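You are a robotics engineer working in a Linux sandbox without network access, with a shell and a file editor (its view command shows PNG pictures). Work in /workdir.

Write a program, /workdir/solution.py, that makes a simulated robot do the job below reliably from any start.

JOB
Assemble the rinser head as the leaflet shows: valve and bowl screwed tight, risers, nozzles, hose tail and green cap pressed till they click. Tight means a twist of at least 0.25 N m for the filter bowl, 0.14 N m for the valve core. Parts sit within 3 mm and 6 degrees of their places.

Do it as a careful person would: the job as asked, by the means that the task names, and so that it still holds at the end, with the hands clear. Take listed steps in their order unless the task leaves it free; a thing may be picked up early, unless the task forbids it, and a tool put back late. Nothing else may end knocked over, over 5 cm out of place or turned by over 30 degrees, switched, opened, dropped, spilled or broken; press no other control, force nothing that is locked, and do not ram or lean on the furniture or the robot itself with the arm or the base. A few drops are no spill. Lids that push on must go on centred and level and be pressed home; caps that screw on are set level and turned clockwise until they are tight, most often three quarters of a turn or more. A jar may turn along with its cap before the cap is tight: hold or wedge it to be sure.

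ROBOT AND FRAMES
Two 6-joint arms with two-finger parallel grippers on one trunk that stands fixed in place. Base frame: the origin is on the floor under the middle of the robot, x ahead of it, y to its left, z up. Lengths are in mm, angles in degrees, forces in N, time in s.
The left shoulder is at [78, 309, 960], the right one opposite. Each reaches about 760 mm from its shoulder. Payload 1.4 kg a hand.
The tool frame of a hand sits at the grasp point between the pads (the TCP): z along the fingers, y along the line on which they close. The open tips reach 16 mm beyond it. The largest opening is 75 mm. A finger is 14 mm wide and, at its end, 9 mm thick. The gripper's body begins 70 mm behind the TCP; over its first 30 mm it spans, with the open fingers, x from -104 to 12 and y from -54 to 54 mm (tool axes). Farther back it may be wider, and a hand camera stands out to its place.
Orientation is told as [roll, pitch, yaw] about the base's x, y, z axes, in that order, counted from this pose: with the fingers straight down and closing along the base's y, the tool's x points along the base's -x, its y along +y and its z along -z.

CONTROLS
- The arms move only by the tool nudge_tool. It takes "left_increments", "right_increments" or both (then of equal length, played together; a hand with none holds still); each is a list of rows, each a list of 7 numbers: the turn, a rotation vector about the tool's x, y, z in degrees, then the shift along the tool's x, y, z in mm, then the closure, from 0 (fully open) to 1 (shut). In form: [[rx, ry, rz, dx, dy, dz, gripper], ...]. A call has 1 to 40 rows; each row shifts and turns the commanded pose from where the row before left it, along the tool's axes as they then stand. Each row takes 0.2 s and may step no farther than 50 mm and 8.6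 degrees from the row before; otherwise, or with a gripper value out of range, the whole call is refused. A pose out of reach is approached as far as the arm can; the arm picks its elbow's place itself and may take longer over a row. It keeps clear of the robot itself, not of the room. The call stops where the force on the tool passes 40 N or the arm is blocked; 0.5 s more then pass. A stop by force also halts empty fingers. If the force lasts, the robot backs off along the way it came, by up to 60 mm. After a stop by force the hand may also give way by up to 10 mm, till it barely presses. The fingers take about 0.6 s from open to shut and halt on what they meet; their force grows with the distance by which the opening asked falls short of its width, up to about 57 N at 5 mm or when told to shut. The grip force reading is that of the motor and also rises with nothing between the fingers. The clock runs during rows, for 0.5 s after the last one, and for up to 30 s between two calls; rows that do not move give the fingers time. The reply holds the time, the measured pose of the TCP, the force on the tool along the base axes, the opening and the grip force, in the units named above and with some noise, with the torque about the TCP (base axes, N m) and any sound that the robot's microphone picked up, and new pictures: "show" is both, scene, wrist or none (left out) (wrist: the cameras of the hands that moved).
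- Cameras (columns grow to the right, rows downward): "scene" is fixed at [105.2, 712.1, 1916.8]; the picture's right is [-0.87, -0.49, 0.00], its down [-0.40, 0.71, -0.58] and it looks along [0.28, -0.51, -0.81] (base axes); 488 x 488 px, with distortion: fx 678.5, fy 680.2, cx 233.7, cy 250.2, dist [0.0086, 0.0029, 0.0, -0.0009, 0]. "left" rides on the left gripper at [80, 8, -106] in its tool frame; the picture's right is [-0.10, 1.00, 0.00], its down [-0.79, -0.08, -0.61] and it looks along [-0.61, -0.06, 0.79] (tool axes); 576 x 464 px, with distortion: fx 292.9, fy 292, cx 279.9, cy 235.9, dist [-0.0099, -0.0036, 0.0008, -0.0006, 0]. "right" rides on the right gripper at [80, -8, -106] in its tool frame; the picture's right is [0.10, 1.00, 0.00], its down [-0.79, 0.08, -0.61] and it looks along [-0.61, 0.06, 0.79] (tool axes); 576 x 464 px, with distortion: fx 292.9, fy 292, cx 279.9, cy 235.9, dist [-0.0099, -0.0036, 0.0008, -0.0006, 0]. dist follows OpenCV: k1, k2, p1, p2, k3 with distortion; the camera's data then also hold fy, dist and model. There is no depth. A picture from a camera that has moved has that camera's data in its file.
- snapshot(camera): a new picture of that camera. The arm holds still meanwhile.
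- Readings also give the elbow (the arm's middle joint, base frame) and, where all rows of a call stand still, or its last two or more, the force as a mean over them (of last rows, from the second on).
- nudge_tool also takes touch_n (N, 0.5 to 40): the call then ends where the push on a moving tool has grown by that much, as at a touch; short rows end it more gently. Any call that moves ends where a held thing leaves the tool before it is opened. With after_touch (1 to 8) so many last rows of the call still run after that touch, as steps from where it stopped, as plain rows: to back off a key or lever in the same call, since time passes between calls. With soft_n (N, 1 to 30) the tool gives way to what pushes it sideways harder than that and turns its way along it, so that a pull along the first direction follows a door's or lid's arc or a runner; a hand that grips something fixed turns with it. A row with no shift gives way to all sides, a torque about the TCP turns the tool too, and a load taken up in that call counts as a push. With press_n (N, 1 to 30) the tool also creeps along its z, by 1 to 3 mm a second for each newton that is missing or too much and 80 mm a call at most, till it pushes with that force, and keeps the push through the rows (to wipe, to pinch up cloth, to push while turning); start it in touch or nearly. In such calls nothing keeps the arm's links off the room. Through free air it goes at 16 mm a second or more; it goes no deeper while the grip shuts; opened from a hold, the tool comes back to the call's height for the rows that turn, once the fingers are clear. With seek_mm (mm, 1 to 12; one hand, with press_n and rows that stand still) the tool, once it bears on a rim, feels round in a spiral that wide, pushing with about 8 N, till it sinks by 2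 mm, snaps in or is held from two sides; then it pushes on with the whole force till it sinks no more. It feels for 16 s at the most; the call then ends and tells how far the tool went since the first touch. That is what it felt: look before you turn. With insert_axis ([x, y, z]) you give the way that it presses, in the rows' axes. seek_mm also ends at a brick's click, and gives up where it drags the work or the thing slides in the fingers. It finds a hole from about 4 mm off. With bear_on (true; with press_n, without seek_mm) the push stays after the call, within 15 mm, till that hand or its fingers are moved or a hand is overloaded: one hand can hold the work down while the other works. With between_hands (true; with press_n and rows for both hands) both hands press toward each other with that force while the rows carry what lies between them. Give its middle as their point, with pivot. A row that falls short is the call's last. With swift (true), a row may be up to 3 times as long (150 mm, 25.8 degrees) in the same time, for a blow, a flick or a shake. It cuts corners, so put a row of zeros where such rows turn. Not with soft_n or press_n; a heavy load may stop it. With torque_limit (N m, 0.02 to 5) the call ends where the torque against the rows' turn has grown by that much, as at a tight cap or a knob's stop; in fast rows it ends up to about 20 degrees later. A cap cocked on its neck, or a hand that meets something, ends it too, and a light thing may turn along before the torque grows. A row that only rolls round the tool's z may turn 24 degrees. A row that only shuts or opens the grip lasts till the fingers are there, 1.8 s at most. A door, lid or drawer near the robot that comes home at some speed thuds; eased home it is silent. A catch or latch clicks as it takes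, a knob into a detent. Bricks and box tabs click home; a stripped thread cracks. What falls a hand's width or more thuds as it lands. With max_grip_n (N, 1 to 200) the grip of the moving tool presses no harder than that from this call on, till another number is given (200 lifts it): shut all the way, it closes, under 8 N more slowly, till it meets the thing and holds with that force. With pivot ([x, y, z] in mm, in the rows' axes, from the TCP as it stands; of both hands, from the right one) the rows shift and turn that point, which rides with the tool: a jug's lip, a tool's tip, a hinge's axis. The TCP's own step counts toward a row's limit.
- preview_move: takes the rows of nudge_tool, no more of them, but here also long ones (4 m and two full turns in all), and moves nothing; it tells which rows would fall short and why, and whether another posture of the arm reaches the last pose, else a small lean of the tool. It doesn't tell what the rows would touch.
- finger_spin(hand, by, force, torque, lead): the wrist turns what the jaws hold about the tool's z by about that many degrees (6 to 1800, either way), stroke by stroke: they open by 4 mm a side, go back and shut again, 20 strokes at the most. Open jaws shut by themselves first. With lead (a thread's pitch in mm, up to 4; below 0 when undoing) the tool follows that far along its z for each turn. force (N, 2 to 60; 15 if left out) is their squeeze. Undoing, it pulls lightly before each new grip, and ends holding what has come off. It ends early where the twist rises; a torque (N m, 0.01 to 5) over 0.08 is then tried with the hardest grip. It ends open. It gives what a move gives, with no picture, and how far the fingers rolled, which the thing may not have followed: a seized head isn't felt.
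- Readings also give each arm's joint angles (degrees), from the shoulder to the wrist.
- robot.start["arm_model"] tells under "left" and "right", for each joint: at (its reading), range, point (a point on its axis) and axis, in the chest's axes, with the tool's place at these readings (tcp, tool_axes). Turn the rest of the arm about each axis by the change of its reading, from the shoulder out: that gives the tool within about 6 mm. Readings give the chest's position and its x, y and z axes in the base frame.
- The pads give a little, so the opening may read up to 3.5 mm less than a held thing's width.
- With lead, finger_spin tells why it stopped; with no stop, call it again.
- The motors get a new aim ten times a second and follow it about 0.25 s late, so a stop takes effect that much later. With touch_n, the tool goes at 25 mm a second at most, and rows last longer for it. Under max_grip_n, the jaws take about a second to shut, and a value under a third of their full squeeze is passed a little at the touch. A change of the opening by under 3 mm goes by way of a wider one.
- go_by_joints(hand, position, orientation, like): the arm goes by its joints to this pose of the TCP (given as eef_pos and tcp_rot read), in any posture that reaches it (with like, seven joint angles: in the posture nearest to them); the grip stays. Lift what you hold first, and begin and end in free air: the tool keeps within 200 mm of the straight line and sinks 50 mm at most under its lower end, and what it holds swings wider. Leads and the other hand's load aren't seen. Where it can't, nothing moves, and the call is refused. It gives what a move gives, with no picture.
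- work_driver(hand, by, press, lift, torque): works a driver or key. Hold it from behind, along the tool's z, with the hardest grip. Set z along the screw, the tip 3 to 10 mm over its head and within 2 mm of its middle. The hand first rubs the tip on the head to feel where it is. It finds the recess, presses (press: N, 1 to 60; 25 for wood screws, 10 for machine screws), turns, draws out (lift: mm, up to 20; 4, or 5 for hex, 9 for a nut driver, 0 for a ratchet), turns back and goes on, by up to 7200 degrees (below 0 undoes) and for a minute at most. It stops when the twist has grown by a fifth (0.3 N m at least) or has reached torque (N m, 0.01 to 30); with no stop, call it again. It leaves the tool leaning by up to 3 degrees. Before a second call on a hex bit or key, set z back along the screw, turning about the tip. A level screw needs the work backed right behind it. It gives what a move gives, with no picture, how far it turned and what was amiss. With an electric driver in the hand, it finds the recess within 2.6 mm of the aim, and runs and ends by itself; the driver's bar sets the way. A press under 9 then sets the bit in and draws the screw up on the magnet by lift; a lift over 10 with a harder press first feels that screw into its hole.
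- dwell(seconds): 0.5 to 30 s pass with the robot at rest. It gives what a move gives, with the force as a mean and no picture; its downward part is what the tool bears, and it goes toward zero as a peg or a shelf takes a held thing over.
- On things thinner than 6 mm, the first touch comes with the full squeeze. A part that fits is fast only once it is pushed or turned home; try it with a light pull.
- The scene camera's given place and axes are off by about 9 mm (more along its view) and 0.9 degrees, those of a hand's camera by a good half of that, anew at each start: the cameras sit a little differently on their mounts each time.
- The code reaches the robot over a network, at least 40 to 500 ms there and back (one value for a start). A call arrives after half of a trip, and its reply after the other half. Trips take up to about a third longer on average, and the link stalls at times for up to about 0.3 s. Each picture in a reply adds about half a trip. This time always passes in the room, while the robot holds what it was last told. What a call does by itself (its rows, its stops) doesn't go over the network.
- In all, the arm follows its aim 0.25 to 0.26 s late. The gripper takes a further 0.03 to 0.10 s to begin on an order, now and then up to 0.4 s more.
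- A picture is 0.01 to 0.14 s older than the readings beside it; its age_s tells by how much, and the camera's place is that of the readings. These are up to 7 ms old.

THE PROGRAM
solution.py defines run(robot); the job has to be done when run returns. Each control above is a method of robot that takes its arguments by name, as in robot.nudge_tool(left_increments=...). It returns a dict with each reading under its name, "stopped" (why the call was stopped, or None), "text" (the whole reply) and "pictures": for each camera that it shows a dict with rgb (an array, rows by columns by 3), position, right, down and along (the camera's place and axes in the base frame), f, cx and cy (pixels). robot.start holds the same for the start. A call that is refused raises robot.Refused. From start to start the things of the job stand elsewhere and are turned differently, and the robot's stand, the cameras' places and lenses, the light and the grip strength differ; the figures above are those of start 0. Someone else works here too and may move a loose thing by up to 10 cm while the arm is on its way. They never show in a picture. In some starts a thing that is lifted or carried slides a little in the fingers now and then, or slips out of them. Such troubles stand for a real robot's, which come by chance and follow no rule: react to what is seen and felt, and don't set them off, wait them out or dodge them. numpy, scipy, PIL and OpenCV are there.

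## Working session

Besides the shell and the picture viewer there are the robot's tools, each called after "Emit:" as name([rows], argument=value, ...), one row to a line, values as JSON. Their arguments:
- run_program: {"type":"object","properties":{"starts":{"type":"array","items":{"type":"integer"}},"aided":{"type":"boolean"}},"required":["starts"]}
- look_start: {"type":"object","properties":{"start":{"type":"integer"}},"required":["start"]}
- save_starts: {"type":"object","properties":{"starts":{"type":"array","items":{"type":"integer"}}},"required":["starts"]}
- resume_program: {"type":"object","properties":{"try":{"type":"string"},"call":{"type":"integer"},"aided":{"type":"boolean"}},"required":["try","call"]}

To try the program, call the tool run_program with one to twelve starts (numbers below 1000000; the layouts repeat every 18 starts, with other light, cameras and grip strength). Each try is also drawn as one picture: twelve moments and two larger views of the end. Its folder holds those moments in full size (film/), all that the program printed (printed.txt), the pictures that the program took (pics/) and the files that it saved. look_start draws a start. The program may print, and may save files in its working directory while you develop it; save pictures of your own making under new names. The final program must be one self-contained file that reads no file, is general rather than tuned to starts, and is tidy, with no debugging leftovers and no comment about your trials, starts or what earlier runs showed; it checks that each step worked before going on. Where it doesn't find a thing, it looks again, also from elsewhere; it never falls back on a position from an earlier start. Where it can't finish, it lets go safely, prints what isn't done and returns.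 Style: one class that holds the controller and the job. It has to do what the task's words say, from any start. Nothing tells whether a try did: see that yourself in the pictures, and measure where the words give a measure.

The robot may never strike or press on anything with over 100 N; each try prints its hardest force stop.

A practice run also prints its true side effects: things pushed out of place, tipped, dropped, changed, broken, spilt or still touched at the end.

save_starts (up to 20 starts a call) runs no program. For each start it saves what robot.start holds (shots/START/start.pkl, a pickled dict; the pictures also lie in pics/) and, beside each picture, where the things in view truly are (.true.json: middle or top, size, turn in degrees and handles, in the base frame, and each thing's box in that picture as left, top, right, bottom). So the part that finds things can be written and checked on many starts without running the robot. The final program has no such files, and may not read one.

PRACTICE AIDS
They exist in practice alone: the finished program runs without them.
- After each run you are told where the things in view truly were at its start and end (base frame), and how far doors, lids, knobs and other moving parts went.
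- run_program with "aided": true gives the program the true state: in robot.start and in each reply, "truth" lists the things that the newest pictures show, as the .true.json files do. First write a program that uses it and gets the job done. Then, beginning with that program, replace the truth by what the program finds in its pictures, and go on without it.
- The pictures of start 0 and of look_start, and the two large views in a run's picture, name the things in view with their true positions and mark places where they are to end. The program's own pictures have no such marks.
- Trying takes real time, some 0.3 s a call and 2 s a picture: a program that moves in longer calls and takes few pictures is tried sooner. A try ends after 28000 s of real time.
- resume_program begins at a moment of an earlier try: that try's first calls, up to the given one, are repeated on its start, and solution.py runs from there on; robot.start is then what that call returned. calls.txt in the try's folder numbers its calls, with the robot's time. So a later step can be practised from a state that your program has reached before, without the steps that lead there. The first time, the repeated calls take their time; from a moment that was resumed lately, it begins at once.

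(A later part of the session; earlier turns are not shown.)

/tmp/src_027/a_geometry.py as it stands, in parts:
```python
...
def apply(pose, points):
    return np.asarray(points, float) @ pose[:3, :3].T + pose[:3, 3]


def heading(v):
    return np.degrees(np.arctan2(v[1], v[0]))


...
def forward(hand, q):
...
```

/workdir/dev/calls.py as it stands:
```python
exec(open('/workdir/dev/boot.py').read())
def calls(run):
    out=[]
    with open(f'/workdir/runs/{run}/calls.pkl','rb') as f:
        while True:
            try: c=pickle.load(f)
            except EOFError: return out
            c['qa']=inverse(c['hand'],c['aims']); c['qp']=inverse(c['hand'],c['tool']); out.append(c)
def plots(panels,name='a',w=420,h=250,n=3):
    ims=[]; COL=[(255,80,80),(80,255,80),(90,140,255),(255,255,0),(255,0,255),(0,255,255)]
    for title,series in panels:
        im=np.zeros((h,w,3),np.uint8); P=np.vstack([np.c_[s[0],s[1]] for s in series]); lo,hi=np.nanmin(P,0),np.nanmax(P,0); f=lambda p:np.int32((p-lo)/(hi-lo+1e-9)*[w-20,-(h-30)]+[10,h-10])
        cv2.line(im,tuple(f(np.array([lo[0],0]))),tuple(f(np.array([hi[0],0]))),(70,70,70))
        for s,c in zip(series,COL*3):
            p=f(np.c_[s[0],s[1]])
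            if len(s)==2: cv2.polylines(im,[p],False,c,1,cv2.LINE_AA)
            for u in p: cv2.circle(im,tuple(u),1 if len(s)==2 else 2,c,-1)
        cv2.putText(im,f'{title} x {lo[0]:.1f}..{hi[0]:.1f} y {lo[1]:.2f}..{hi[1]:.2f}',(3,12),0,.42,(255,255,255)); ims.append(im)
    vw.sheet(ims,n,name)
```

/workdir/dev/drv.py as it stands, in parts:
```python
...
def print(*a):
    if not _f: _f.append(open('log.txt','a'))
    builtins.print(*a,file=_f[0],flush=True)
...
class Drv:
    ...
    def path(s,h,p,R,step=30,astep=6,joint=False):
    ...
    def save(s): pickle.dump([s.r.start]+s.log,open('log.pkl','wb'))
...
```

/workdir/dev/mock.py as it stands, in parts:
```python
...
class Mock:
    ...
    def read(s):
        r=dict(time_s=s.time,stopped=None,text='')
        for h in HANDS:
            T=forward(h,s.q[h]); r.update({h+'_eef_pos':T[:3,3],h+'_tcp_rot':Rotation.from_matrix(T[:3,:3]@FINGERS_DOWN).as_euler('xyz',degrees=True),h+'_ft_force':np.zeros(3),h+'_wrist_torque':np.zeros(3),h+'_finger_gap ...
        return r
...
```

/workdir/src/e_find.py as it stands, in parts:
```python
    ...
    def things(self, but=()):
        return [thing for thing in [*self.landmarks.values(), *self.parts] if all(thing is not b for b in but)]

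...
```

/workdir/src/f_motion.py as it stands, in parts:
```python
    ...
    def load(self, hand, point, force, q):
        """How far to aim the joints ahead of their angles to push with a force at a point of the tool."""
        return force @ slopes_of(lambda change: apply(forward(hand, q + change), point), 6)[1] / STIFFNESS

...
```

View /workdir/v/a.png

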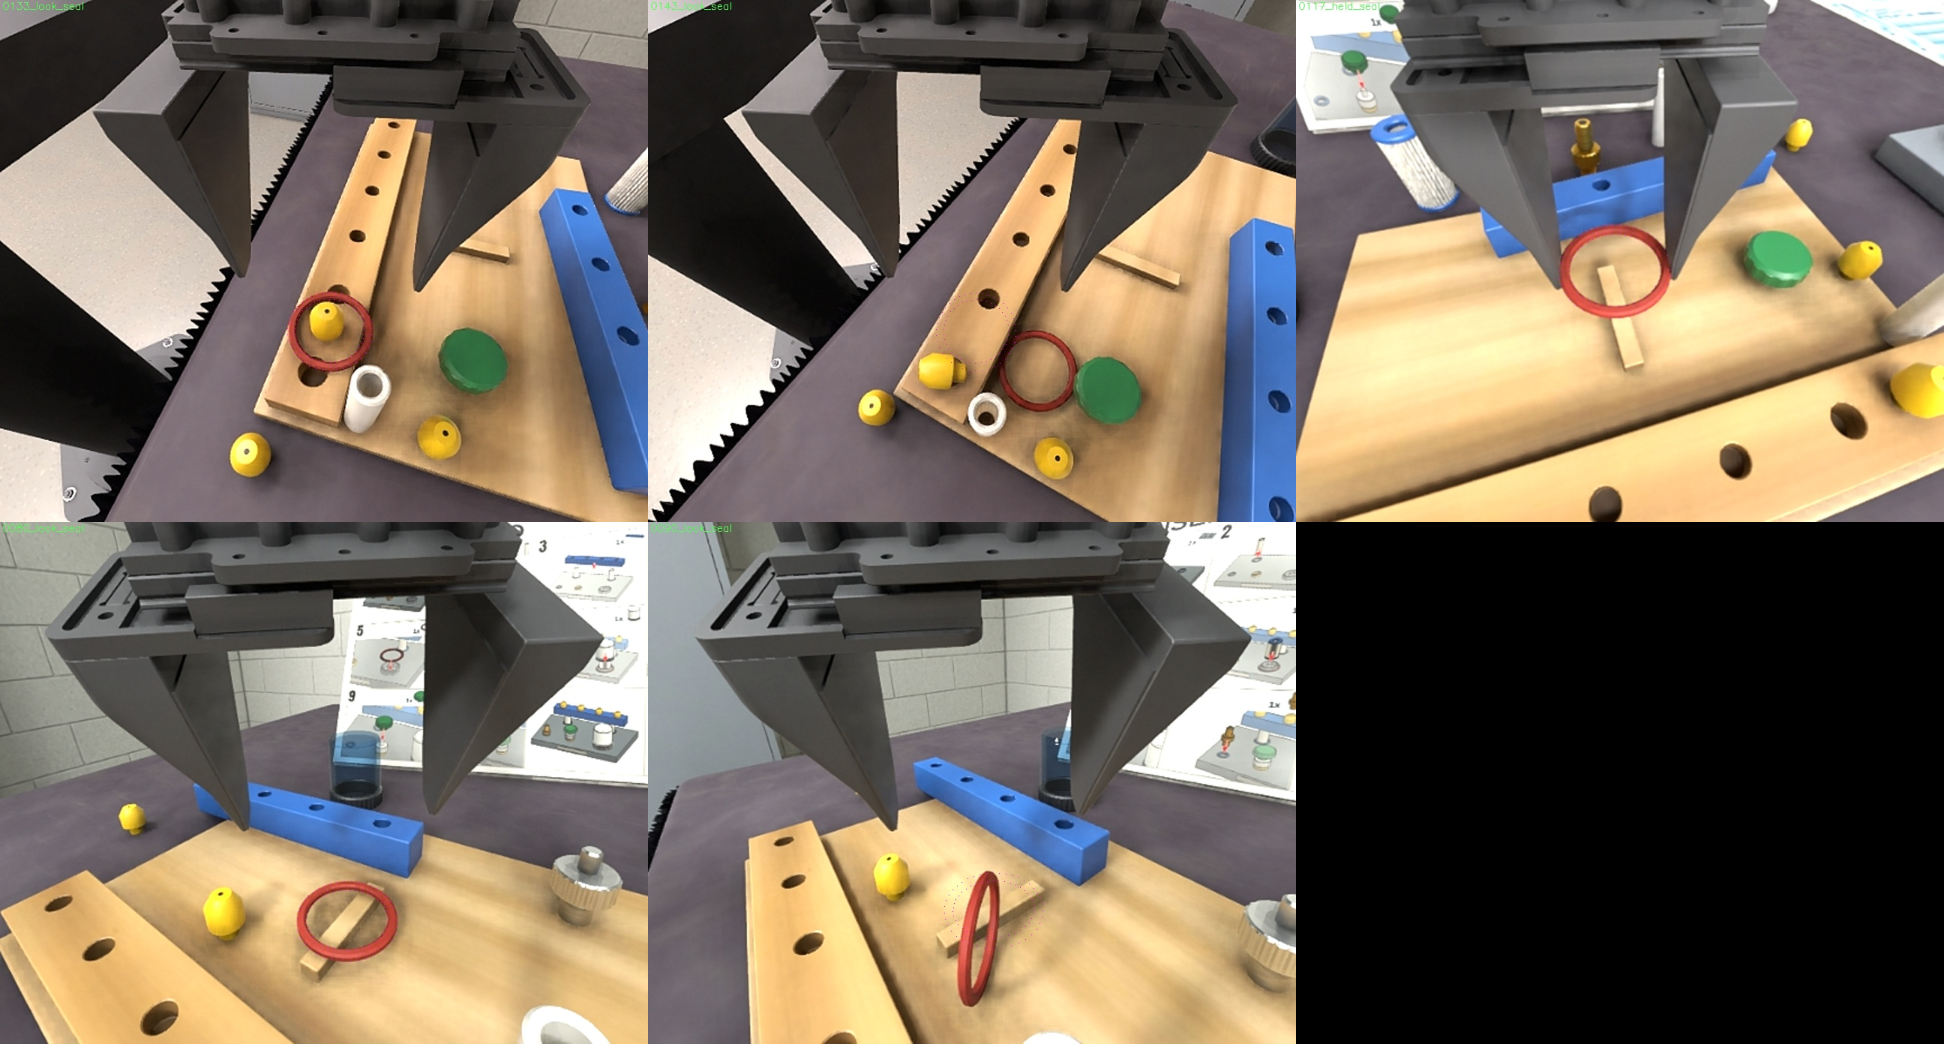

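```bash
cd /workdir; export OMP_NUM_THREADS=1 OPENBLAS_NUM_THREADS=1; cat > /tmp/s2.py <<'E'
exec(open('/workdir/dev/calls.py').read())
import re,json
rows=[]
for d in sorted(glob.glob('/workdir/runs/02[4-9]_start*')):
    run=os.path.basename(d)
    try: C=calls(run)
    except Exception: continue
    looks=sorted(glob.glob(d+'/my/*_look_seal.pkl'))
    for f in looks:
        n=int(os.path.basename(f)[:4]); dd,png,things,mount,cloth,truth=pickle.load(open(f,'rb'))
        later=[c for c in C if c['n']>n]
        k=next((i for i,c in enumerate(later[:25]) if 'grip' in c['chain'][:2] or 'still_view' in c['chain'][:1]),None)
        if k is None or 'grip' not in later[k]['chain'][:2] or 'true' not in later[k]: continue
        g,b,a=later[k],later[k-1],later[k+1]
        P=things[0][1]; m=apply(P,Z*2.1); t=[t for t in truth if t['name']=='bowl seal']
        ok='set_gap' not in a['chain'][:1]
        T=b['true']; T2=g['true']
        bd=[t for t in truth if 'board' in t['name']]
        yaw=(heading(T[:3,1])-bd[0]['yaw']+90)%180-90 if bd else np.nan
        print(run[:11].ljust(11),n,g['hand'][0],'OK  ' if ok else 'MISS','z %.0f'%m[2],'in',apply(inv(T),m).round(1),'after',apply(inv(T2),m).round(1),'err',(m-t[0]['centre']).round(1) if t else '','lean %.0f'%(np.degrees(np.arcsin(T[2,0]))),'ytilt %.1f'%np.degrees(np.arcsin(T[2,1])),'yaw %.0f'%yaw)
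E
python3 /tmp/s2.py; sed -n 20,66p src/b_shapes.py
```

```text
026_start0  478 l OK   z 759 in [ 0.7 -1.2 11.1] after [ 1.1 -2.2 10.8] err [ 0.8 -0.8  0.5] lean -0 ytilt 1.6 yaw -0
026_start0  581 r OK   z 768 in [-0.9 -0.2 12. ] after [-1.5  1.1 11.9] err [ 0.6 -1.6  0.2] lean 1 ytilt 0.0 yaw 90
026_start13 549 l OK   z 760 in [ 0.4 -0.7 10.3] after [ 4.   0.5 12. ] err [-1.2 -0.7  0.6] lean 0 ytilt 1.1 yaw -21
026_start13 575 r OK   z 769 in [ 0.2 -0.1 11.5] after [-1.3  0.6  9.2] err [-1.3 -1.4  0.5] lean -14 ytilt -1.5 yaw 81
026_start13 599 r OK   z 769 in [ 0.8 -0.2 10.7] after [ 0.3 -0.3  8.1] err [-0.6 -1.9  0.7] lean -15 ytilt -0.4 yaw 80
026_start16 649 r OK   z 760 in [ 2.  -1.8  8.2] after [ 2.1 -0.3  8.3] err [-3.7 -0.3  0.6] lean 15 ytilt 0.9 yaw -17
026_start4  512 l OK   z 760 in [-1.2  0.3  9.9] after [ 0.8  1.3 11.8] err [-1.3  0.1  0.8] lean -8 ytilt 0.5 yaw -30
026_start4  538 r OK   z 769 in [-0.7 -0.7  9.7] after [ 0.4  0.5 12.6] err [-0.5 -1.5  0.5] lean 0 ytilt -0.9 yaw 80
026_start4  625 r OK   z 768 in [ 0.9  0.9 12.4] after [-0.1  0.9 11.9] err [-0.5 -1.4  0.3] lean -0 ytilt -0.1 yaw -80
026_start6  715 l OK   z 760 in [ 1.1 -0.6 10.8] after [ 3.2 -0.5 10.7] err [4.1 1.2 0.7] lean -0 ytilt 0.8 yaw -20
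026_start6  740 r MISS z 768 in [ 0.3 -0.9 11.1] after [-2.2 -1.4  9.5] err [ 5.  -1.2  0.3] lean 1 ytilt -0.7 yaw -89
026_start8  615 r OK   z 760 in [-0.5  0.9 11.9] after [-0.4  0.1 10.1] err [ 1.9 -1.7  0.6] lean 7 ytilt -0.4 yaw -20
027_start16 155 l OK   z 760 in [ 0.1  0.4 12.3] after [ 2.4  1.7 16.2] err [-3.3 -0.4  0.6] lean -8 ytilt 0.9 yaw 14
027_start4  173 l OK   z 759 in [-0.9  0.  11. ] after [-0.5 -1.3 10.8] err [-1.2 -0.4  0.4] lean -1 ytilt 0.7 yaw 20
029_start1  80 l OK   z 760 in [ 0.2 -0.1 11.8] after [-0.1 -0.3 11.6] err [-0.1 -0.5  0.6] lean -1 ytilt 0.6 yaw 30
029_start1  108 r OK   z 769 in [-1.3 -0.1 12.9] after [-1.3  0.7 13.2] err [-0.5 -1.4  0.6] lean -23 ytilt -0.5 yaw 70
029_start10 227 l OK   z 760 in [-0.8 -0.7 11.8] after [-1.3  1.  10.7] err [ 0.8 -0.2  0.7] lean -8 ytilt 0.3 yaw -0
029_start10 254 r OK   z 768 in [ 0.4 -0.7 10.6] after [ 1.3 -1.9 11.9] err [ 1.2 -0.6  0.3] lean 1 ytilt 0.1 yaw -80
029_start10 309 r MISS z 769 in [ 0.1 -0.7 14.9] after [ 1.5  0.6 20.2] err [ 0.9 -0.6  0.6] lean 0 ytilt 0.5 yaw -80
029_start10 322 r OK   z 768 in [-0.6 -0.7 12.7] after [ 0.7 -2.1 12.7] err [ 1.9 -0.4  0.3] lean 0 ytilt 0.3 yaw -60
029_start11 146 l OK   z 760 in [-0.9 -0.7 10.9] after [-2.8 -1.5 10.6] err [-0.2 -0.6  0.7] lean 0 ytilt -0.1 yaw -9
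029_start12 133 l OK   z 759 in [ 0.1  0.3 15.3] after [-0.8  0.5 15.4] err [-0.2 -1.1  0.5] lean -22 ytilt 0.1 yaw 59
029_start12 157 l OK   z 768 in [-0.8  0.9 12.9] after [-1.3  1.  13.1] err [-0.3 -0.4 -0.2] lean -23 ytilt -0.3 yaw 88
029_start14 79 l OK   z 760 in [-0.2 -0.5 11. ] after [-1.4  0.  11.3] err [-0.7 -1.6  0.8] lean -1 ytilt 0.7 yaw 20
029_start14 106 r OK   z 768 in [ 0.9  0.  11.5] after [-0.2 -0.9 11.4] err [-0.6 -2.   0.1] lean 0 ytilt -1.0 yaw -90
029_start17 80 l MISS z 760 in [ 0.9 -0.1 15.3] after [ 2.7  1.9 16.1] err [-0.3  0.3  0.9] lean -31 ytilt -0.2 yaw 40
029_start2  105 l OK   z 760 in [ 0.3  1.3 12.2] after [ 0.1  1.3 12.2] err [-0.6 -0.5  0.9] lean -1 ytilt -1.1 yaw -10
029_start2  143 l OK   z 768 in [ 1.4  0.2 11.9] after [ 1.5 -0.3 11. ] err [-0.5 -0.7 -0.1] lean -0 ytilt 0.3 yaw 80
029_start5  104 l OK   z 760 in [-0.6 -0.9 10.8] after [-0.9 -1.  10.7] err [0.8 0.3 0.7] lean -0 ytilt -0.2 yaw 1
029_start5  132 r OK   z 770 in [ 0.1 -0.4  9.7] after [-0.2 -0.3 11.3] err [0.9 5.7 1.6] lean -0 ytilt 0.7 yaw -81
029_start6  107 l OK   z 760 in [-0.1 -1.1 10.5] after [ 0.5 -0.9 11. ] err [-0.2 -0.1  0.7] lean -0 ytilt -0.2 yaw -10
029_start6  133 r MISS z 768 in [-1.3 -1.1 11. ] after [-4.3 -1.1  8.9] err [-0.2 -0.4  0.1] lean 2 ytilt -0.5 yaw -80
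029_start6  214 l OK   z 752 in [-1.3  1.4 13.5] after [-0.9  0.5 15.1] err [-0.1 -0.1  0.5] lean 1 ytilt -1.2 yaw 2
029_start6  241 r OK   z 770 in [-0.  -0.3 11.8] after [-0.6 -1.4 10.2] err [-1.1  2.   1.6] lean 0 ytilt -0.4 yaw 72
029_start7  106 r OK   z 760 in [ 0.8 -0.5  9.4] after [ 1.9  1.6 11.4] err [ 1.  -1.7  0.8] lean -1 ytilt -0.1 yaw -32
029_start9  106 l OK   z 760 in [-1.5  0.3  9.7] after [-1.8  0.  10.2] err [-0.9  0.7  0.8] lean 1 ytilt -1.5 yaw 1
029_start9  149 r OK   z 767 in [-0.9 -1.3 13.4] after [-0.1 -3.2 13.5] err [-0.1  6.  -1.2] lean -23 ytilt 0.9 yaw 90

def hoop(colour, radius, cord):
    """A level ring of round cord."""
    return Record(**{**vars(drum(colour, 0, 2 * cord, radius + cord, radius - cord)), "round": True})


DECK = 24.6  # height of the manifold's top face
RACK_TOP = TABLE + 25.6
RISER_PORTS = ((-60.0, 46.0), (60.0, 46.0))
HOSE_PORT, VALVE_BOSS, NECK = (-90.0, -35.0), (-22.0, -35.0), (68.0, -35.0)
BAR_HOLES = (-75.0, -25.0, 25.0, 75.0)

SHAPES = {
    "manifold": [block("grey", (239.3, 149.5, 20.6), (0, 0, DECK - 20.6)),
                 *(drum("blue", DECK, DECK + 1.8, 12.4, 8.2, port) for port in RISER_PORTS),
                 drum("blue", DECK, DECK + 1.8, 10.35, 6.1, HOSE_PORT),
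                 drum("brass", DECK, DECK + 6.3, 11.25, 7.4, VALVE_BOSS),
                 drum("grey", DECK, DECK + 11, 18.35, 15.7, NECK), drum("grey", DECK, DECK + 14.4, 5.45, 0, NECK)],
    "board": [block("wood", (299.5, 209.6, 9), (0, 0, 0)), block("wood", (290, 39.8, 16.6), (0, -78, 9)),
              block("wood", (9.5, 56, 7.5), (0, 0, 9)),
              *(drum("brown", 25.6, 25.6, r, 0, (50 * k - 125, -78)) for k, r in enumerate([5.7] * 4 + [6.6, 7.6]))],
    "bar": [block("blue", (195.4, 25.4, 25.4), (0, 0, 0.3)), *(drum("navy", 26, 26, 5.35, 0, (x, 0)) for x in BAR_HOLES)],
    "riser": [drum("white", 0, 60, 8, 4.7)],
    "nozzle": [drum("yellow", 0, 8.2, 4.85), drum("yellow", 8.2, 18, 9.1), drum("yellow", 18, 25, (9.1, 5)),
               drum("black", 25, 25, 1.05)],
    "seal": [hoop("red", 21.7, 2.1)],
    "cartridge": [drum("blue", 0, 2.2, 14.8, 6.05), drum("white", 2.2, 57.8, 14.6), drum("blue", 57.8, 60, 14.8, 6.05)],
    "bowl": [drum("black", 0, 12, 24.9, 20), drum("glass", 12, 61.3, 23.7), drum("glass", 61.3, 64, (23.7, 21.2))],
    "core": [drum("steel", 0, 15, 6.85), drum("steel", 15, 28.9, 12.1), drum("steel", 28.9, 38.6, 4),
             drum("steel", 38.6, 40, (4, 3))],
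    "cap": [drum("green", 0, 10, 8.6), drum("green", 10, 18, 17.3), drum("green", 18, 21, (17.3, 15))],
    "tail": [drum("brass", 0, 14, 5.9), drum("brass", 14, 26.6, 9.9), drum("brass", 26.6, 46, 5.7, 2.9)],
}
LANDMARKS = ("manifold", "board")
PARTS = {"bar": 1, "seal": 1, "cap": 1, "nozzle": 4, "cartridge": 1, "riser": 2, "bowl": 1, "tail": 1, "core": 1}
KEY_COLOUR = {"bar": "blue", "seal": "red", "cap": "green", "nozzle": "yellow", "cartridge": "white", "riser": "white",
              "bowl": "glass", "tail": "brass", "core": "steel"}
TILTS = {"bar": (0,), "seal": (0,), "cap": (0, 49, 180), "nozzle": (0, 90, 122, 180), "cartridge": (0, 90),
         "riser": (0, 90), "bowl": (0, 90, 180), "tail": (0, 90), "core": (0, 71, 90, 126)}  # how each can rest
PROPPED = {**dict.fromkeys(PARTS, (20, 45, 70, 110, 135, 160)), "bar": (-8, 8), "seal": (12, 25, 40, 60),
           "riser": (25, 55, 75), "cartridge": (25, 55, 75)}  # and how it may lean on something
BOTH_WAYS_UP = ("riser", "cartridge", "seal")
SHINY = ("core", "tail", "bowl")  # these take on the colours round them, so their edges count for more
LEAST_SCORE = {"core": 0.45, "bowl": 0.55, "tail": 0.7}  # these show their colour less plainly than the others
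HEIGHT = {kind: max(s.middle[2] + s.half[2] for s in shape) for kind, shape in SHAPES.items()}
RADIUS = {kind: max(s.half[1] for s in shape) for kind, shape in SHAPES.items()}
SIZE = {kind: norm([max(s.half[0] for s in shape), RADIUS[kind] * (shape[0].radii is None), HEIGHT[kind] / 2]) + 1
```

```bash
cd /workdir; export OMP_NUM_THREADS=1 OPENBLAS_NUM_THREADS=1; cat > /tmp/s1.py <<'E'
exec(open('/workdir/dev/calls.py').read())
def show(run,a,b):
    print(run)
    for c in calls(run):
        if a<=c['n']<=b:
            T=c['true']; print(c['n'],c['t'],'<'.join(c['chain'][:4]),c['hand'][0],T[:3,3].round(1),'z',T[:3,2].round(2),'yhead %.0f'%heading(T[:3,1]),'F',c['F'],'dq',(c['qa'][-1]-c['q']).round(1),c['stop'] or '')
show(sys.argv[1],int(sys.argv[2]),int(sys.argv[3]))
E
cp /tmp/s1.py dev/sh.py; ls runs/029_start9/my | grep seal.jpg | tr '\n' ' '; python3 dev/sh.py 029_start9 131 149;  python3 dev/sh.py 029_start10 309 318
cat > /tmp/s3.py <<'E'
exec(open('/workdir/dev/calls.py').read())
import collections
R=collections.defaultdict(list)
for d in sorted(glob.glob('/workdir/runs/02[6-9]_start*')):
    C=calls(os.path.basename(d))
    for a,b in zip(C,C[1:]):
        if 'grip' in b['chain'][:2] and 'drive' in b['chain'][:1] and 'pick' in b['chain'] and 'true' in a:
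            dd=(inv(a['true'])@b['true'])[:3,3]; R['approach' if 'approach' in a['chain'] else 'creep'].append(np.r_[dd,b['q']-a['q'],a['qa'][-1]-a['q'],b['qa'][-1]-a['q']])
for k,v in R.items():
    v=np.array(v); print(k,len(v)); print('mean',v.mean(0)); print('sd',v.std(0)); print('p95',np.percentile(abs(v[:,:3]),[50,80,95],axis=0))
E
python3 /tmp/s3.py; grep -n "USUAL_BIAS =\|JOINT_LAG =\|BACKLASH =\|CREEP_SHARE =\|STIFFNESS =" src/*.py
```

```text
0106_look_seal.jpg 0115_held_seal.jpg 0118_held_seal.jpg 0131_look_seal.jpg 0149_look_seal.jpg 0162_held_seal.jpg 0165_held_seal.jpg 0169_held_seal.jpg 0180_fitted_seal.jpg 029_start9
131 256.8 still_view<picture<picture<pick r [406.7 133.  827.3] z [-0.06  0.1  -0.99] yhead 20 F [1.3, 0.9, -0.2] dq [-0.1 -0.3  1.3 -0.8 -0.6  0.3] 
132 259.2 drive<follow<approach<pick r [408.8 131.1 797.4] z [-0.06  0.1  -0.99] yhead 20 F [2.1, 2.0, 0.6] dq [ 0.2 -1.1  1.1 -0.9 -0.6  0.2] 
133 260.6 drive<follow<approach<pick r [406.8 134.1 796.5] z [-0.06  0.08 -0.99] yhead 20 F [-3.2, -1.9, -0.8] dq [ 0.3  0.6  0.6 -0.1  0.2  0.2] 
134 261.9 drive<follow<approach<pick r [406.8 135.9 783.2] z [-0.06  0.09 -0.99] yhead 20 F [2.6, 3.1, -0.8] dq [ 0.  -0.3 -0.3 -0.3 -0.6  0.1] 
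135 263.2 drive<follow<approach<pick r [406.8 135.9 781.4] z [-0.06  0.09 -0.99] yhead 20 F [0.1, 1.4, 0.1] dq [ 0.   0.   1.  -0.9 -0.5  0.1] 
136 264.4 drive<follow<approach<arrive r [403.8 135.2 770.5] z [-0.07  0.08 -0.99] yhead 20 F [1.2, 0.4, 3.4] dq [-0.1  0.  -0.1 -0.1 -0.5  0.1] 
137 265.5 drive<arrive<arrive<pick r [407.3 135.6 771.6] z [-0.06  0.09 -0.99] yhead 20 F [-1.2, -1.2, -0.1] dq [ 0.  -0.3 -0.6 -0.4  0.3 -0.1] 
138 266.6 drive<arrive<arrive<pick r [409.2 137.8 773.5] z [-0.05  0.1  -0.99] yhead 20 F [2.5, 2.5, 0.0] dq [-0.  -0.1 -1.1  0.5 -0.4 -0. ] 
139 267.7 drive<arrive<arrive<pick r [408.3 137.  776.9] z [-0.05  0.1  -0.99] yhead 20 F [-1.6, -1.3, 0.1] dq [-0.   0.3 -1.4  0.6 -0.5 -0. ] 
140 268.8 drive<arrive<arrive<pick r [411.6 137.8 783.4] z [-0.04  0.1  -0.99] yhead 20 F [-2.6, -2.8, -0.6] dq [ 0.1 -0.3  0.3 -0.3 -0.1  0. ] 
141 269.9 drive<arrive<arrive<pick r [409.1 137.8 778.4] z [-0.06  0.1  -0.99] yhead 20 F [1.9, 2.4, 1.3] dq [-0.  -0.5  0.1 -0.1 -0.3  0. ] 
142 271.0 drive<arrive<arrive<pick r [407.6 137.6 778.9] z [-0.06  0.1  -0.99] yhead 20 F [0.6, 0.3, 0.1] dq [-0.1 -0.  -1.1  0.5 -0.  -0. ] 
143 272.1 drive<arrive<arrive<pick r [410.4 138.7 778.7] z [-0.05  0.11 -0.99] yhead 20 F [2.1, 3.1, -0.5] dq [ 0.  -0.4 -0.7  0.5  0.4  0. ] 
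144 273.3 drive<arrive<arrive<pick r [412.6 142.1 790.5] z [-0.04  0.12 -0.99] yhead 20 F [-2.5, -2.8, 0.9] dq [-0.  -0.1  1.1 -0.7 -0.5 -0. ] 
145 274.4 drive<arrive<arrive<pick r [408.6 141.1 785.9] z [-0.05  0.11 -0.99] yhead 20 F [0.8, 1.9, 1.6] dq [-0.1 -0.4  0.5  0.   0.2 -0.1] 
146 275.5 drive<arrive<arrive<pick r [406.9 137.7 777.7] z [-0.05  0.09 -0.99] yhead 20 F [1.0, 1.3, -0.4] dq [-0.1 -0.3 -0.4  0.1  0.4  0. ] 
147 282.1 drive<follow<go<travel r [411.  138.  844.7] z [ 0.01  0.4  -0.92] yhead 180 F [1.3, 2.4, -0.1] dq [ 0.2 -0.1 -0.4 -0.2 -0.5 -0.5] 
149 283.9 still_view<picture<picture<pick r [410.9 138.7 843.1] z [ 0.01  0.4  -0.92] yhead -180 F [-1.5, -1.6, 0.3] dq [ 0.2 -0.1 -0.9  0.3 -0.5 -0.2] 
029_start10
309 555.3 still_view<picture<picture<pick r [413.5  44.6 833.9] z [-0.01 -0.01 -1.  ] yhead -170 F [-2.7, -1.8, -0.5] dq [-0.2  1.1 -1.3  0.9 -0.4 -0.3] 
310 557.6 drive<follow<approach<pick r [411.2  43.3 805.8] z [-0.02 -0.02 -1.  ] yhead -170 F [-3.6, -3.7, -0.3] dq [ 0.2  0.4 -0.7  0.2 -0.4  0.3] 
311 558.9 drive<follow<approach<pick r [413.2  42.6 799.4] z [-0.01 -0.02 -1.  ] yhead -170 F [-3.2, -3.1, -0.3] dq [ 0.1  0.1 -1.1  0.4  0.2  0.2] 
312 560.1 drive<follow<approach<pick r [415.1  47.3 799.2] z [-0.01  0.   -1.  ] yhead -170 F [0.6, -0.6, 1.1] dq [ 0.1  0.1  0.5 -0.6 -0.3  0.2] 
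313 561.3 drive<follow<approach<pick r [413.5  46.2 784.5] z [-0.01 -0.01 -1.  ] yhead -170 F [1.2, -0.2, 0.5] dq [-0.  -0.1  0.2 -0.2 -0.2  0.2] 
314 562.4 drive<follow<approach<arrive r [413.4  45.4 783.5] z [-0.01 -0.01 -1.  ] yhead -170 F [0.9, 0.5, 0.1] dq [-0.   0.2  0.3 -0.4  0.6  0.2] 
315 563.9 drive<grip<pick<advance r [414.3  47.  788.7] z [-0. -0. -1.] yhead -170 F [0.1, 0.0, 0.2] dq [-0.   0.2  0.5 -0.4 -0.2  0. ] 
316 565.3 set_gap<grip<pick<advance r [414.4  47.3 788.5] z [-0. -0. -1.] yhead -170 F [-1.1, -2.1, 0.1] dq [-0.   0.2  0.4 -0.3 -0.2  0. ] 
317 567.8 drive<follow<go<travel r [411.9  42.1 833.5] z [ 0.09  0.24 -0.97] yhead 160 F [2.2, 2.6, 0.0] dq [-0.3 -0.7 -0.1 -0.  -0.6  0.5] 
src/a_geometry.py:76:JOINT_LAG = np.array([0.25, 0.75, 0.55, 0.37, 0.43, 0.4])  # how far friction keeps a joint from its aim
src/a_geometry.py:77:CREEP_SHARE = np.array([1, 1, 0.6, 0.6, 0.95, 1])  # how much of that is made up for at first, in small moves
src/a_geometry.py:78:BACKLASH = np.array([0.16, 0.06, 0.02, 0.01, 0.03, 0.05])
src/a_geometry.py:79:USUAL_BIAS = np.array([0, -0.2, 0, 0, 0, 0])
src/a_geometry.py:80:STIFFNESS = np.array([80, 80, 80, 10, 10, 10]) * 1000 * np.radians(1) ** 2  # N mm of work per square degreeTraceback (most recent call last):
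  File "/tmp/s3.py", line 5, in <module>
    C=calls(os.path.basename(d))
  File "<string>", line 4, in calls
FileNotFoundError: [Errno 2] No such file or directory: '/workdir/runs/028_start10/calls.pkl'
```

```bash
cd /workdir; export OMP_NUM_THREADS=1 OPENBLAS_NUM_THREADS=1; sed -n 66,150p src/a_geometry.py; sed -n 1,75p src/d_calib.py
```

```text
# ---------------------------------------------------------------- the arms

SIDE = {"left": -1, "right": 1}
SHOULDER = {hand: np.array([60.0, -300.0 * SIDE[hand], 960.0]) for hand in HANDS}
UPPER_ARM, FOREARM, ELBOW_STEP, WRIST_LINK, SHOULDER_STEP = 264.0, 245.0, 60.0, 74.0, 20.0
WRIST_TO_TCP = np.array([44.4, 0.0, 166.2])
JOINT_LOW = np.array([-148.0, -88, 30, -88, 2, -118])
JOINT_HIGH = np.array([173.0, 118, 175, 88, 178, 118])
JOINT_LAG = np.array([0.25, 0.75, 0.55, 0.37, 0.43, 0.4])  # how far friction keeps a joint from its aim
CREEP_SHARE = np.array([1, 1, 0.6, 0.6, 0.95, 1])  # how much of that is made up for at first, in small moves
BACKLASH = np.array([0.16, 0.06, 0.02, 0.01, 0.03, 0.05])
USUAL_BIAS = np.array([0, -0.2, 0, 0, 0, 0])
STIFFNESS = np.array([80, 80, 80, 10, 10, 10]) * 1000 * np.radians(1) ** 2  # N mm of work per square degree
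JOINT_PLAY = np.array([0.1, 0.1, 0.05, 0.1, 0.18, 0.1])  # what is left unknown of a joint's angle


def forward(hand, q):
    side = SIDE[hand]
    pitch = np.radians(np.cumsum(q[1:4]))
    sin, cos = np.sin(pitch), np.cos(pitch)
    out = SHOULDER_STEP + UPPER_ARM * sin[0] + FOREARM * sin[1] - ELBOW_STEP * cos[1] + WRIST_LINK * sin[2]
    up = UPPER_ARM * cos[0] + FOREARM * cos[1] + ELBOW_STEP * sin[1] + WRIST_LINK * cos[2]
    wrist = planar(*SHOULDER[hand], side * q[0]) @ shift(out, 0, up) @ turn(Y * sum(q[1:4]))
    return wrist @ turn(X * side * (q[4] - 90)) @ turn(Z * side * q[5]) @ frame(WRIST_TO_TCP)


def inverse(hand, pose):
    """Joint angles for one pose or a stack of poses; NaN where out of reach."""
    side, axes = SIDE[hand], pose[..., :3, :3]
    wrist = pose[..., :3, 3] - SHOULDER[hand] - axes @ WRIST_TO_TCP
    swing = np.arctan2(wrist[..., 1], wrist[..., 0])
    sin, cos = np.sin(swing)[..., None], np.cos(swing)[..., None]
    ahead = cos * axes[..., 0, :] + sin * axes[..., 1, :]
    aside = cos * axes[..., 1, :] - sin * axes[..., 0, :]
    pitch = np.arctan2(ahead[..., 2], axes[..., 2, 2]) % (2 * np.pi)
    out = np.hypot(wrist[..., 0], wrist[..., 1]) - SHOULDER_STEP - WRIST_LINK * np.sin(pitch)
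    up = wrist[..., 2] - WRIST_LINK * np.cos(pitch)
    lower = np.hypot(FOREARM, ELBOW_STEP)
    stretch = (out ** 2 + up ** 2 - UPPER_ARM ** 2 - lower ** 2) / (2 * UPPER_ARM * lower)
    bend = np.arccos(np.where(np.abs(stretch) <= 1, stretch, np.nan))
    shoulder = np.arctan2(out, up) - np.arctan2(lower * np.sin(bend), UPPER_ARM + lower * np.cos(bend))
    elbow = bend + np.arctan2(ELBOW_STEP, FOREARM)
    yaw = np.pi / 2 - side * np.arcsin(np.clip(aside[..., 2], -1, 1))
    roll = side * np.arctan2(aside[..., 0], aside[..., 1])
    return np.degrees(np.stack([side * swing, shoulder, elbow, pitch - shoulder - elbow, yaw, roll], -1))


def joint_margin(q):
    return np.nan_to_num(np.minimum(q - JOINT_LOW, JOINT_HIGH - q).min(-1), nan=-99.0)


def tool_pose(place, azimuth, lean=0.0, roll=0.0):
    """The fingers point down, their tips leaning toward the azimuth; the camera is behind them at roll 0."""
    return planar(*place, azimuth) @ turn(-Y * lean) @ frame(axes=FINGERS_DOWN) @ turn(Z * roll)


def slopes_of(function, count, step=0.01):
    """The value of a vector function at zero, and its derivatives there."""
    value = function(np.zeros(count))
    return value, np.stack([function(step * way) - value for way in np.eye(count)], 1) / step


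def bent(q, lag):
    """The links' angles for the motors' angles q, which trail their aim by lag: sag under gravity, and backlash."""
    r, sag = np.radians(q), np.zeros(np.shape(q))
    sag[..., 1], sag[..., 2] = 0.59 * np.sin(r[..., 1]) - 0.49, 0.44
    sag[..., 3] = 0.92 * np.sin(r[..., 1:4].sum(-1)) - 0.14 * np.cos(r[..., 5]) - 0.27
    sag[..., 4] = 0.61 * np.cos(r[..., 4]) + 0.17 * np.sin(r[..., 5])
    return q + sag - BACKLASH * np.tanh(2 * np.nan_to_num(lag) / JOINT_LAG)


def true_forward(hand, q, error):
    """The tool's pose for an arm whose error holds six joint offsets and a shift of its base."""
    return frame(error[6:9]) @ forward(hand, q + error[:6])


def error_prior(hand):
    """Information on an arm's error: it turns the tool by degrees, but shifts it by little."""
    q = inverse(hand, tool_pose(SHOULDER[hand] + [320, 0, -40], 0))
    slopes = slopes_of(lambda error: true_forward(hand, q, error)[:3, 3], 9)[1]
    return slopes.T @ slopes / 2.0 ** 2 + np.diag(np.array([0.7, 0.35, 0.25, 2.8, 2.5, 2.5, 14, 4, 1.2]) ** -2)


# ---------------------------------------------------------------- the controller and the job

SIGHT_DOUBT = np.diag([0.15] * 3 + [0.003] * 3)


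class RinserAssembly:
    """Finds the parts with the hand cameras and builds the rinser head from them."""

    def __init__(self, robot):
        self.robot, self.reading = robot, robot.start
        self.aim = {hand: self.tool_reading(hand) for hand in HANDS}
        self.gap = dict.fromkeys(HANDS, FULL_GAP)
        self.posture = {hand: self.joints(hand) for hand in HANDS}  # where the joints are meant to be
        self.sense = {hand: np.zeros(6) for hand in HANDS}  # the way that each joint last moved
        self.anchor = dict(self.posture)  # and where that took it
        self.bias = dict.fromkeys(HANDS, USUAL_BIAS)  # what the joints miss their aim by, hereabouts
        self.fix = dict.fromkeys(HANDS, np.eye(4))  # what the calibration is off by, hereabouts
        self.clicks = 0  # those heard to take, less those heard to let go
        self.excused = 0  # clicks that no pressing would bring
        self.shaken = self.checked = False  # whether what is built needs looking over; whether it has been, when done
        self.held = dict.fromkeys(HANDS)
        self.goal, self.spoilt = dict(PARK), {hand: [] for hand in HANDS}  # poses aimed at; those that went badly
        self.error = {hand: np.zeros(15) for hand in HANDS}  # joint offsets, base shift, camera seat
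        self.error_doubt, self.mount_seen, self.mount_told, self.cloth = {}, {}, {}, {}
        self.sightings, self.landmarks, self.parts = [], {}, []
        self.inland = None  # a map of how far each spot lies inside the table's edge

    # ------------------------------------------------------------ calibration

    def tool_reading(self, hand):
        axes = Rotation.from_euler("xyz", self.reading[hand + "_tcp_rot"], degrees=True).as_matrix()
        return frame(self.reading[hand + "_eef_pos"], axes @ FINGERS_DOWN)

    def joints(self, hand):
        return np.delete(np.array(self.reading[hand + "_joint angles"], float), 2)

    def links(self, hand):
        return bent(self.joints(hand), inverse(hand, self.aim[hand]) - self.joints(hand))

    def tool(self, hand):
        """Where the tool truly is."""
        rounding = inv(forward(hand, self.joints(hand))) @ self.tool_reading(hand)
        return self.fix[hand] @ true_forward(hand, self.links(hand), self.error[hand]) @ rounding

    def mount(self, hand):
        return self.mount_told[hand] @ twist(self.error[hand][9:])

    def raw_view(self, hand):
        picture = self.reading["pictures"][hand]
        left, _, right = np.linalg.svd(np.array([picture["right"], picture["down"], picture["along"]], float).T)
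        told = frame(picture["position"], left @ right)
        return Record(hand=hand, rgb=np.ascontiguousarray(picture["rgb"]), dist=picture["dist"], q=self.links(hand),
                      focal=np.array([picture["f"], picture["fy"]]), centre=np.array([picture["cx"], picture["cy"]]),
                      gap=self.reading[hand + "_finger_gap"], on_tool=inv(self.tool_reading(hand)) @ told,
                      on_arm=inv(forward(hand, self.joints(hand))) @ told)

    def eye_of(self, view, change=np.zeros(15)):
        error = self.error[view.hand] + change
        return self.fix[view.hand] @ true_forward(view.hand, view.q, error) @ view.on_arm @ twist(error[9:])

    def eye_doubt(self, view):
        """Covariances of the camera's pose: from the arm's unknown error, and from the play of its joints."""
        back = inv(self.eye_of(view))
        slopes = slopes_of(lambda change: untwist(back @ self.eye_of(view, change)), 15)[1]
        play = slopes[:, :6] * JOINT_PLAY
        return slopes @ self.error_doubt[view.hand] @ slopes.T, play @ play.T + SIGHT_DOUBT

    def develop(self, view):
        """Adds to a raw view the camera's true pose, the hand's outline and the colours."""
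        view.eye, view.clear = self.eye_of(view), clear_of_gripper(view, self.mount(view.hand))
        cloth, usual = cloth_colour(view), self.cloth[view.hand]
        exposure = 0 if cloth is None or np.ptp(cloth - usual) > 0.06 else np.clip((cloth - usual).mean(), -0.4, 0.4)
        view.colours, view.edges = colour_shares(view.rgb, usual + exposure), edge_field(view.rgb)
        view.bench = over_bench(view, self.inland, FAR_SIDE + 3 * (self.far_side() - FAR_SIDE))
        return view
```

```bash
cd /workdir; export OMP_NUM_THREADS=1 OPENBLAS_NUM_THREADS=1; cat > /tmp/s4.py <<'E'
exec(open('/workdir/dev/calls.py').read())
def show(run,a,b):
    print(run)
    for c in calls(run):
        if a<=c['n']<=b:
            print(c['n'],c['chain'][1][:6],c['chain'][2][:6],'rows',len(c['aims'])-1,'aim',c['qa'][-1].round(2),'q',c['q'].round(2),'qp',c['qp'].round(2),'z %.1f %.1f'%(c['aims'][-1][2,3],c['tool'][2,3]))
show('029_start9',131,146); show('029_start10',309,316)
E
python3 /tmp/s4.py
```

```text
029_start9
131 pictur pictur rows 1 aim [ 46.32  70.04  31.    74.46  83.88 115.49] q [ 46.4  70.3  29.7  75.3  84.5 115.2] qp [ 46.32  70.01  30.37  74.94  84.45 115.16] z 829.3 831.9
132 follow approa rows 5 aim [ 47.04  70.    35.58  68.75  83.27 116.09] q [ 46.8  71.1  34.5  69.6  83.9 115.9] qp [ 46.75  71.08  34.55  69.59  83.97 115.81] z 811.0 804.7
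133 follow approa rows 3 aim [ 47.63  73.8   31.    72.06  84.93 116.52] q [ 47.3  73.2  30.4  72.2  84.7 116.3] qp [ 47.34  73.15  30.63  72.05  84.69 116.31] z 794.5 802.7
134 follow approa rows 3 aim [ 47.3   73.41  32.1   69.03  83.9  116.52] q [ 47.3  73.7  32.4  69.3  84.5 116.4] qp [ 47.28  73.55  32.7   69.14  84.46 116.3 ] z 795.6 790.6
135 follow approa rows 3 aim [ 47.3   73.9   33.5   68.25  83.94 116.52] q [ 47.3  73.9  32.5  69.1  84.4 116.4] qp [ 47.26  73.65  33.    68.81  84.42 116.38] z 784.3 788.3
136 follow approa rows 2 aim [ 47.3   74.1   34.55  67.19  83.86 116.52] q [ 47.4  74.1  34.6  67.3  84.4 116.4] qp [ 47.33  73.78  35.19  66.9   84.34 116.41] z 777.9 777.4
137 arrive arrive rows 2 aim [ 47.44  73.59  33.97  66.39  85.14 116.39] q [ 47.4  73.9  34.6  66.8  84.8 116.5] qp [ 47.34  73.92  34.52  66.85  84.73 116.37] z 785.0 779.1
138 arrive arrive rows 2 aim [ 47.29  73.76  33.22  66.86  84.16 116.39] q [ 47.3  73.9  34.3  66.4  84.6 116.4] qp [ 47.27  74.04  33.98  66.65  84.59 116.37] z 787.9 781.0
139 arrive arrive rows 2 aim [ 47.28  73.86  32.77  67.6   84.1  116.37] q [ 47.3  73.6  34.2  67.   84.6 116.4] qp [ 47.24  73.43  34.55  66.86  84.51 116.42] z 788.7 783.8
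140 arrive arrive rows 2 aim [ 47.26  73.2   33.18  67.52  84.54 116.43] q [ 47.2  73.5  32.9  67.8  84.6 116.4] qp [ 47.16  73.29  33.3   67.63  84.59 116.42] z 792.6 790.9
141 arrive arrive rows 2 aim [ 47.09  73.14  34.01  67.09  83.57 116.41] q [ 47.1  73.6  33.9  67.2  83.9 116.4] qp [ 47.07  73.63  33.82  67.23  83.92 116.4 ] z 790.1 786.0
142 arrive arrive rows 2 aim [ 47.09  73.48  32.87  67.84  83.95 116.39] q [ 47.2  73.5  34.   67.3  84.  116.4] qp [ 47.11  73.4   34.19  67.26  84.06 116.41] z 791.8 786.1
143 arrive arrive rows 2 aim [ 47.22  73.21  33.14  67.26  84.68 116.41] q [ 47.2  73.6  33.8  66.8  84.3 116.4] qp [ 47.19  73.57  33.82  66.84  84.36 116.36] z 792.8 786.4
144 arrive arrive rows 2 aim [ 47.17  73.42  32.53  67.75  83.75 116.36] q [ 47.2  73.5  31.4  68.5  84.2 116.4] qp [ 47.15  73.44  31.62  68.33  84.21 116.33] z 794.4 798.0
145 arrive arrive rows 2 aim [ 47.19  73.24  32.75  68.33  84.24 116.34] q [ 47.3  73.6  32.2  68.3  84.  116.4] qp [ 47.22  73.47  32.54  68.14  83.95 116.32] z 794.0 793.4
146 arrive arrive rows 2 aim [ 47.34  73.3   33.44  67.53  85.02 116.33] q [ 47.4  73.6  33.8  67.4  84.6 116.3] qp [ 47.34  73.56  33.94  67.4   84.58 116.22] z 789.7 785.2
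029_start10
309 pictur pictur rows 1 aim [ 47.2   68.79  31.    80.29  87.22 -49.61] q [ 47.4  67.7  32.3  79.4  87.6 -49.3] qp [ 47.43  67.84  32.    79.56  87.61 -49.38] z 831.4 835.1
310 follow approa rows 5 aim [ 48.54  68.79  36.12  74.98  86.65 -47.72] q [ 48.3  68.4  36.8  74.8  87.1 -48. ] qp [ 48.37  68.73  36.15  75.2   87.1  -47.96] z 808.6 809.2
311 follow approa rows 3 aim [ 48.3   68.6   36.83  73.65  87.69 -47.72] q [ 48.2  68.5  37.9  73.3  87.5 -47.9] qp [ 48.23  68.7   37.63  73.44  87.51 -47.89] z 807.1 803.0
312 follow approa rows 3 aim [ 48.2   68.7   38.22  71.72  86.43 -47.72] q [ 48.1  68.6  37.7  72.3  86.7 -47.9] qp [ 48.15  68.66  37.56  72.4   86.67 -47.94] z 799.4 802.8
313 follow approa rows 3 aim [ 48.1   68.81  40.58  69.51  86.5  -47.72] q [ 48.1  68.9  40.4  69.7  86.7 -47.9] qp [ 48.14  69.06  40.08  69.81  86.76 -47.87] z 788.3 788.4
314 follow approa rows 2 aim [ 48.1   69.11  41.09  68.96  87.61 -47.72] q [ 48.1  68.9  40.8  69.4  87.  -47.9] qp [ 48.15  68.9   40.75  69.37  86.98 -47.85] z 784.0 787.0
315 grip pick rows 2 aim [ 48.16  68.66  40.75  69.37  86.94 -47.89] q [ 48.2  68.5  40.2  69.8  87.1 -47.9] qp [ 48.19  68.62  40.09  69.88  87.1  -47.89] z 788.9 792.2
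316 grip pick rows 2 aim [ 48.16  68.66  40.75  69.37  86.94 -47.89] q [ 48.2  68.5  40.3  69.7  87.1 -47.9] qp [ 48.2   68.73  39.91  69.95  87.1  -47.89] z 788.9 792.0
```

```bash
cd /workdir; export OMP_NUM_THREADS=1 OPENBLAS_NUM_THREADS=1; cat > /tmp/s3.py <<'E'
exec(open('/workdir/dev/calls.py').read())
import collections
R=collections.defaultdict(list); A=[]; G=[]
for d in sorted(glob.glob('/workdir/runs/02[6-9]_start*')):
    if not os.path.exists(d+'/calls.pkl'): continue
    C=calls(os.path.basename(d))
    for a,b in zip(C,C[1:]):
        if 'true' not in a: continue
        if 'grip' in b['chain'][:2] and 'drive' in b['chain'][:1] and 'pick' in b['chain']:
            dd=(b['true']-a['true'])[:3,3]; G.append(np.r_[a['q'][2],dd])
        if 'approach' in b['chain'][:3] and 'approach' in a['chain'][:3] and b['hand']==a['hand']:
            h=b['hand']; moved=(b['tool']-a['tool'])[:3,3]; meant=(forward(h,b['post']+b['bias'])-forward(h,a['q']))[:3,3]
            A.append(np.r_[b['q'][2],(forward(h,b['q'])-forward(h,b['post']+b['bias']-USUAL_BIAS))[:3,3],'arrive' in b['chain']])
G=np.array(G); A=np.array(A)
for lo,hi in((0,36),(36,42),(42,50),(50,60),(60,80),(80,110),(110,180)):
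    g=G[(G[:,0]>=lo)&(G[:,0]<hi),1:]; a=A[(A[:,0]>=lo)&(A[:,0]<hi),1:4]
    print(lo,hi,'grip n',len(g),'mean',g.mean(0),'sd',g.std(0),'| approach n',len(a),'mean',a.mean(0),'sd',a.std(0))
E
python3 /tmp/s3.py
```

```text
0 36 grip n 3 mean [-0.3   0.14  1.22] sd [0.8  0.46 2.18] | approach n 71 mean [-3.41 -0.17 -5.2 ] sd [6.51 4.44 8.9 ]
36 42 grip n 4 mean [0.21 0.72 1.34] sd [0.48 0.66 2.24] | approach n 183 mean [-1.08 -0.08 -1.75] sd [1.68 1.38 4.26]
42 50 grip n 23 mean [-0.1  -0.28  0.81] sd [1.06 1.1  1.68] | approach n 578 mean [-0.96 -0.21 -0.93] sd [1.71 1.42 3.58]
50 60 grip n 18 mean [-0.24  0.15  0.21] sd [0.9  1.13 1.22] | approach n 339 mean [-0.93 -0.06 -0.67] sd [1.19 1.08 2.53]
60 80 grip n 15 mean [-0.7  -0.13 -0.2 ] sd [0.51 0.86 0.36] | approach n 340 mean [-1.01  0.21 -0.65] sd [1.06 1.02 1.64]
80 110 grip n 19 mean [-0.42 -0.12 -0.23] sd [0.71 0.57 0.59] | approach n 297 mean [-0.97  0.04 -0.43] sd [0.9  1.01 1.06]
110 180 grip n 3 mean [-0.37 -0.37 -0.16] sd [0.3  0.7  0.23] | approach n 61 mean [ 0.22 -0.37  0.67] sd [2.21 1.59 1.83]
```

```bash
cd /workdir; export OMP_NUM_THREADS=1 OPENBLAS_NUM_THREADS=1; cat > /tmp/s5.py <<'E'
exec(open('/workdir/dev/calls.py').read())
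D=[]
for d in sorted(glob.glob('/workdir/runs/02[6-9]_start*')):
    if not os.path.exists(d+'/calls.pkl'): continue
    C=calls(os.path.basename(d))
    for a,b in zip(C,C[1:]):
        if b['hand']!=a['hand'] or b['stop'] or 'true' not in b: continue
        if not('approach' in b['chain'][:3] or 'go' in b['chain'][:3]): continue
        qa=b['qa']; q=(b['q']+b['qp'])/2
        if len(qa)<3 or not np.isfinite(qa).all(): continue
        last=qa[-1]-qa[-3]; mv=b['q']-a['q']
        D.append(np.r_[q,q-qa[-1],last,mv,'go' in b['chain'][:3],b['hand']=='left',int(d.split('start')[1]),b['n'],b['held'] is not None])
D=np.array(D); np.save('/tmp/D.npy',D)
for lo,hi in((30,36),(36,42),(42,50),(50,60),(60,80),(80,110),(110,180)):
  for go in (0,1):
    o=[]
    for s in (1,-1):
        m=(D[:,2]>=lo)&(D[:,2]<hi)&(s*D[:,14]>0.8)&(s*D[:,20]>.8)&(D[:,24]==go)
        e=D[m,8]
        o.append('n %3d med %5.2f mad %.2f'%(m.sum(),np.median(e),1.48*np.median(abs(e-np.median(e)))) if m.sum()>3 else ' '*24)
    print(lo,hi,'go' if go else 'ap',' | '.join(o))
m=(abs(D[:,14])>0.8)&(D[:,14]*D[:,20]>0)&(D[:,24]==0)
plots([('e2 vs elbow',[(D[m&(D[:,14]>0),2],np.clip(D[m&(D[:,14]>0),8],-3,3),0),(D[m&(D[:,14]<0),2],np.clip(D[m&(D[:,14]<0),8],-3,3),0)]),
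('e1 vs e2',[(np.clip(D[D[:,2]<50,8],-3,3),np.clip(D[D[:,2]<50,7],-3,3),0)]),('e3 vs e2',[(np.clip(D[D[:,2]<50,8],-3,3),np.clip(D[D[:,2]<50,9],-3,3),0)])],'a',600,420)
E
python3 /tmp/s5.py
```

```text
30 36 ap n  25 med -0.42 mad 0.79 | n  14 med  0.69 mad 0.54
30 36 go                          |                         
36 42 ap n 158 med -0.26 mad 0.64 | n  25 med  0.43 mad 0.51
36 42 go                          |                         
42 50 ap n 395 med -0.36 mad 0.59 | n  60 med  0.33 mad 0.61
42 50 go n   4 med  0.24 mad 0.40 |                         
50 60 ap n 255 med -0.44 mad 0.49 | n  40 med  1.09 mad 0.30
50 60 go n   5 med -0.25 mad 1.17 |                         
60 80 ap n 255 med -0.44 mad 0.40 | n  49 med  0.82 mad 0.26
60 80 go n   8 med -0.39 mad 0.20 |                         
80 110 ap n 223 med -0.48 mad 0.24 | n  47 med  0.77 mad 0.33
80 110 go n  12 med -0.31 mad 0.38 |                         
110 180 ap n  29 med -0.47 mad 0.24 | n   8 med  0.67 mad 0.12
110 180 go                          |                         
```

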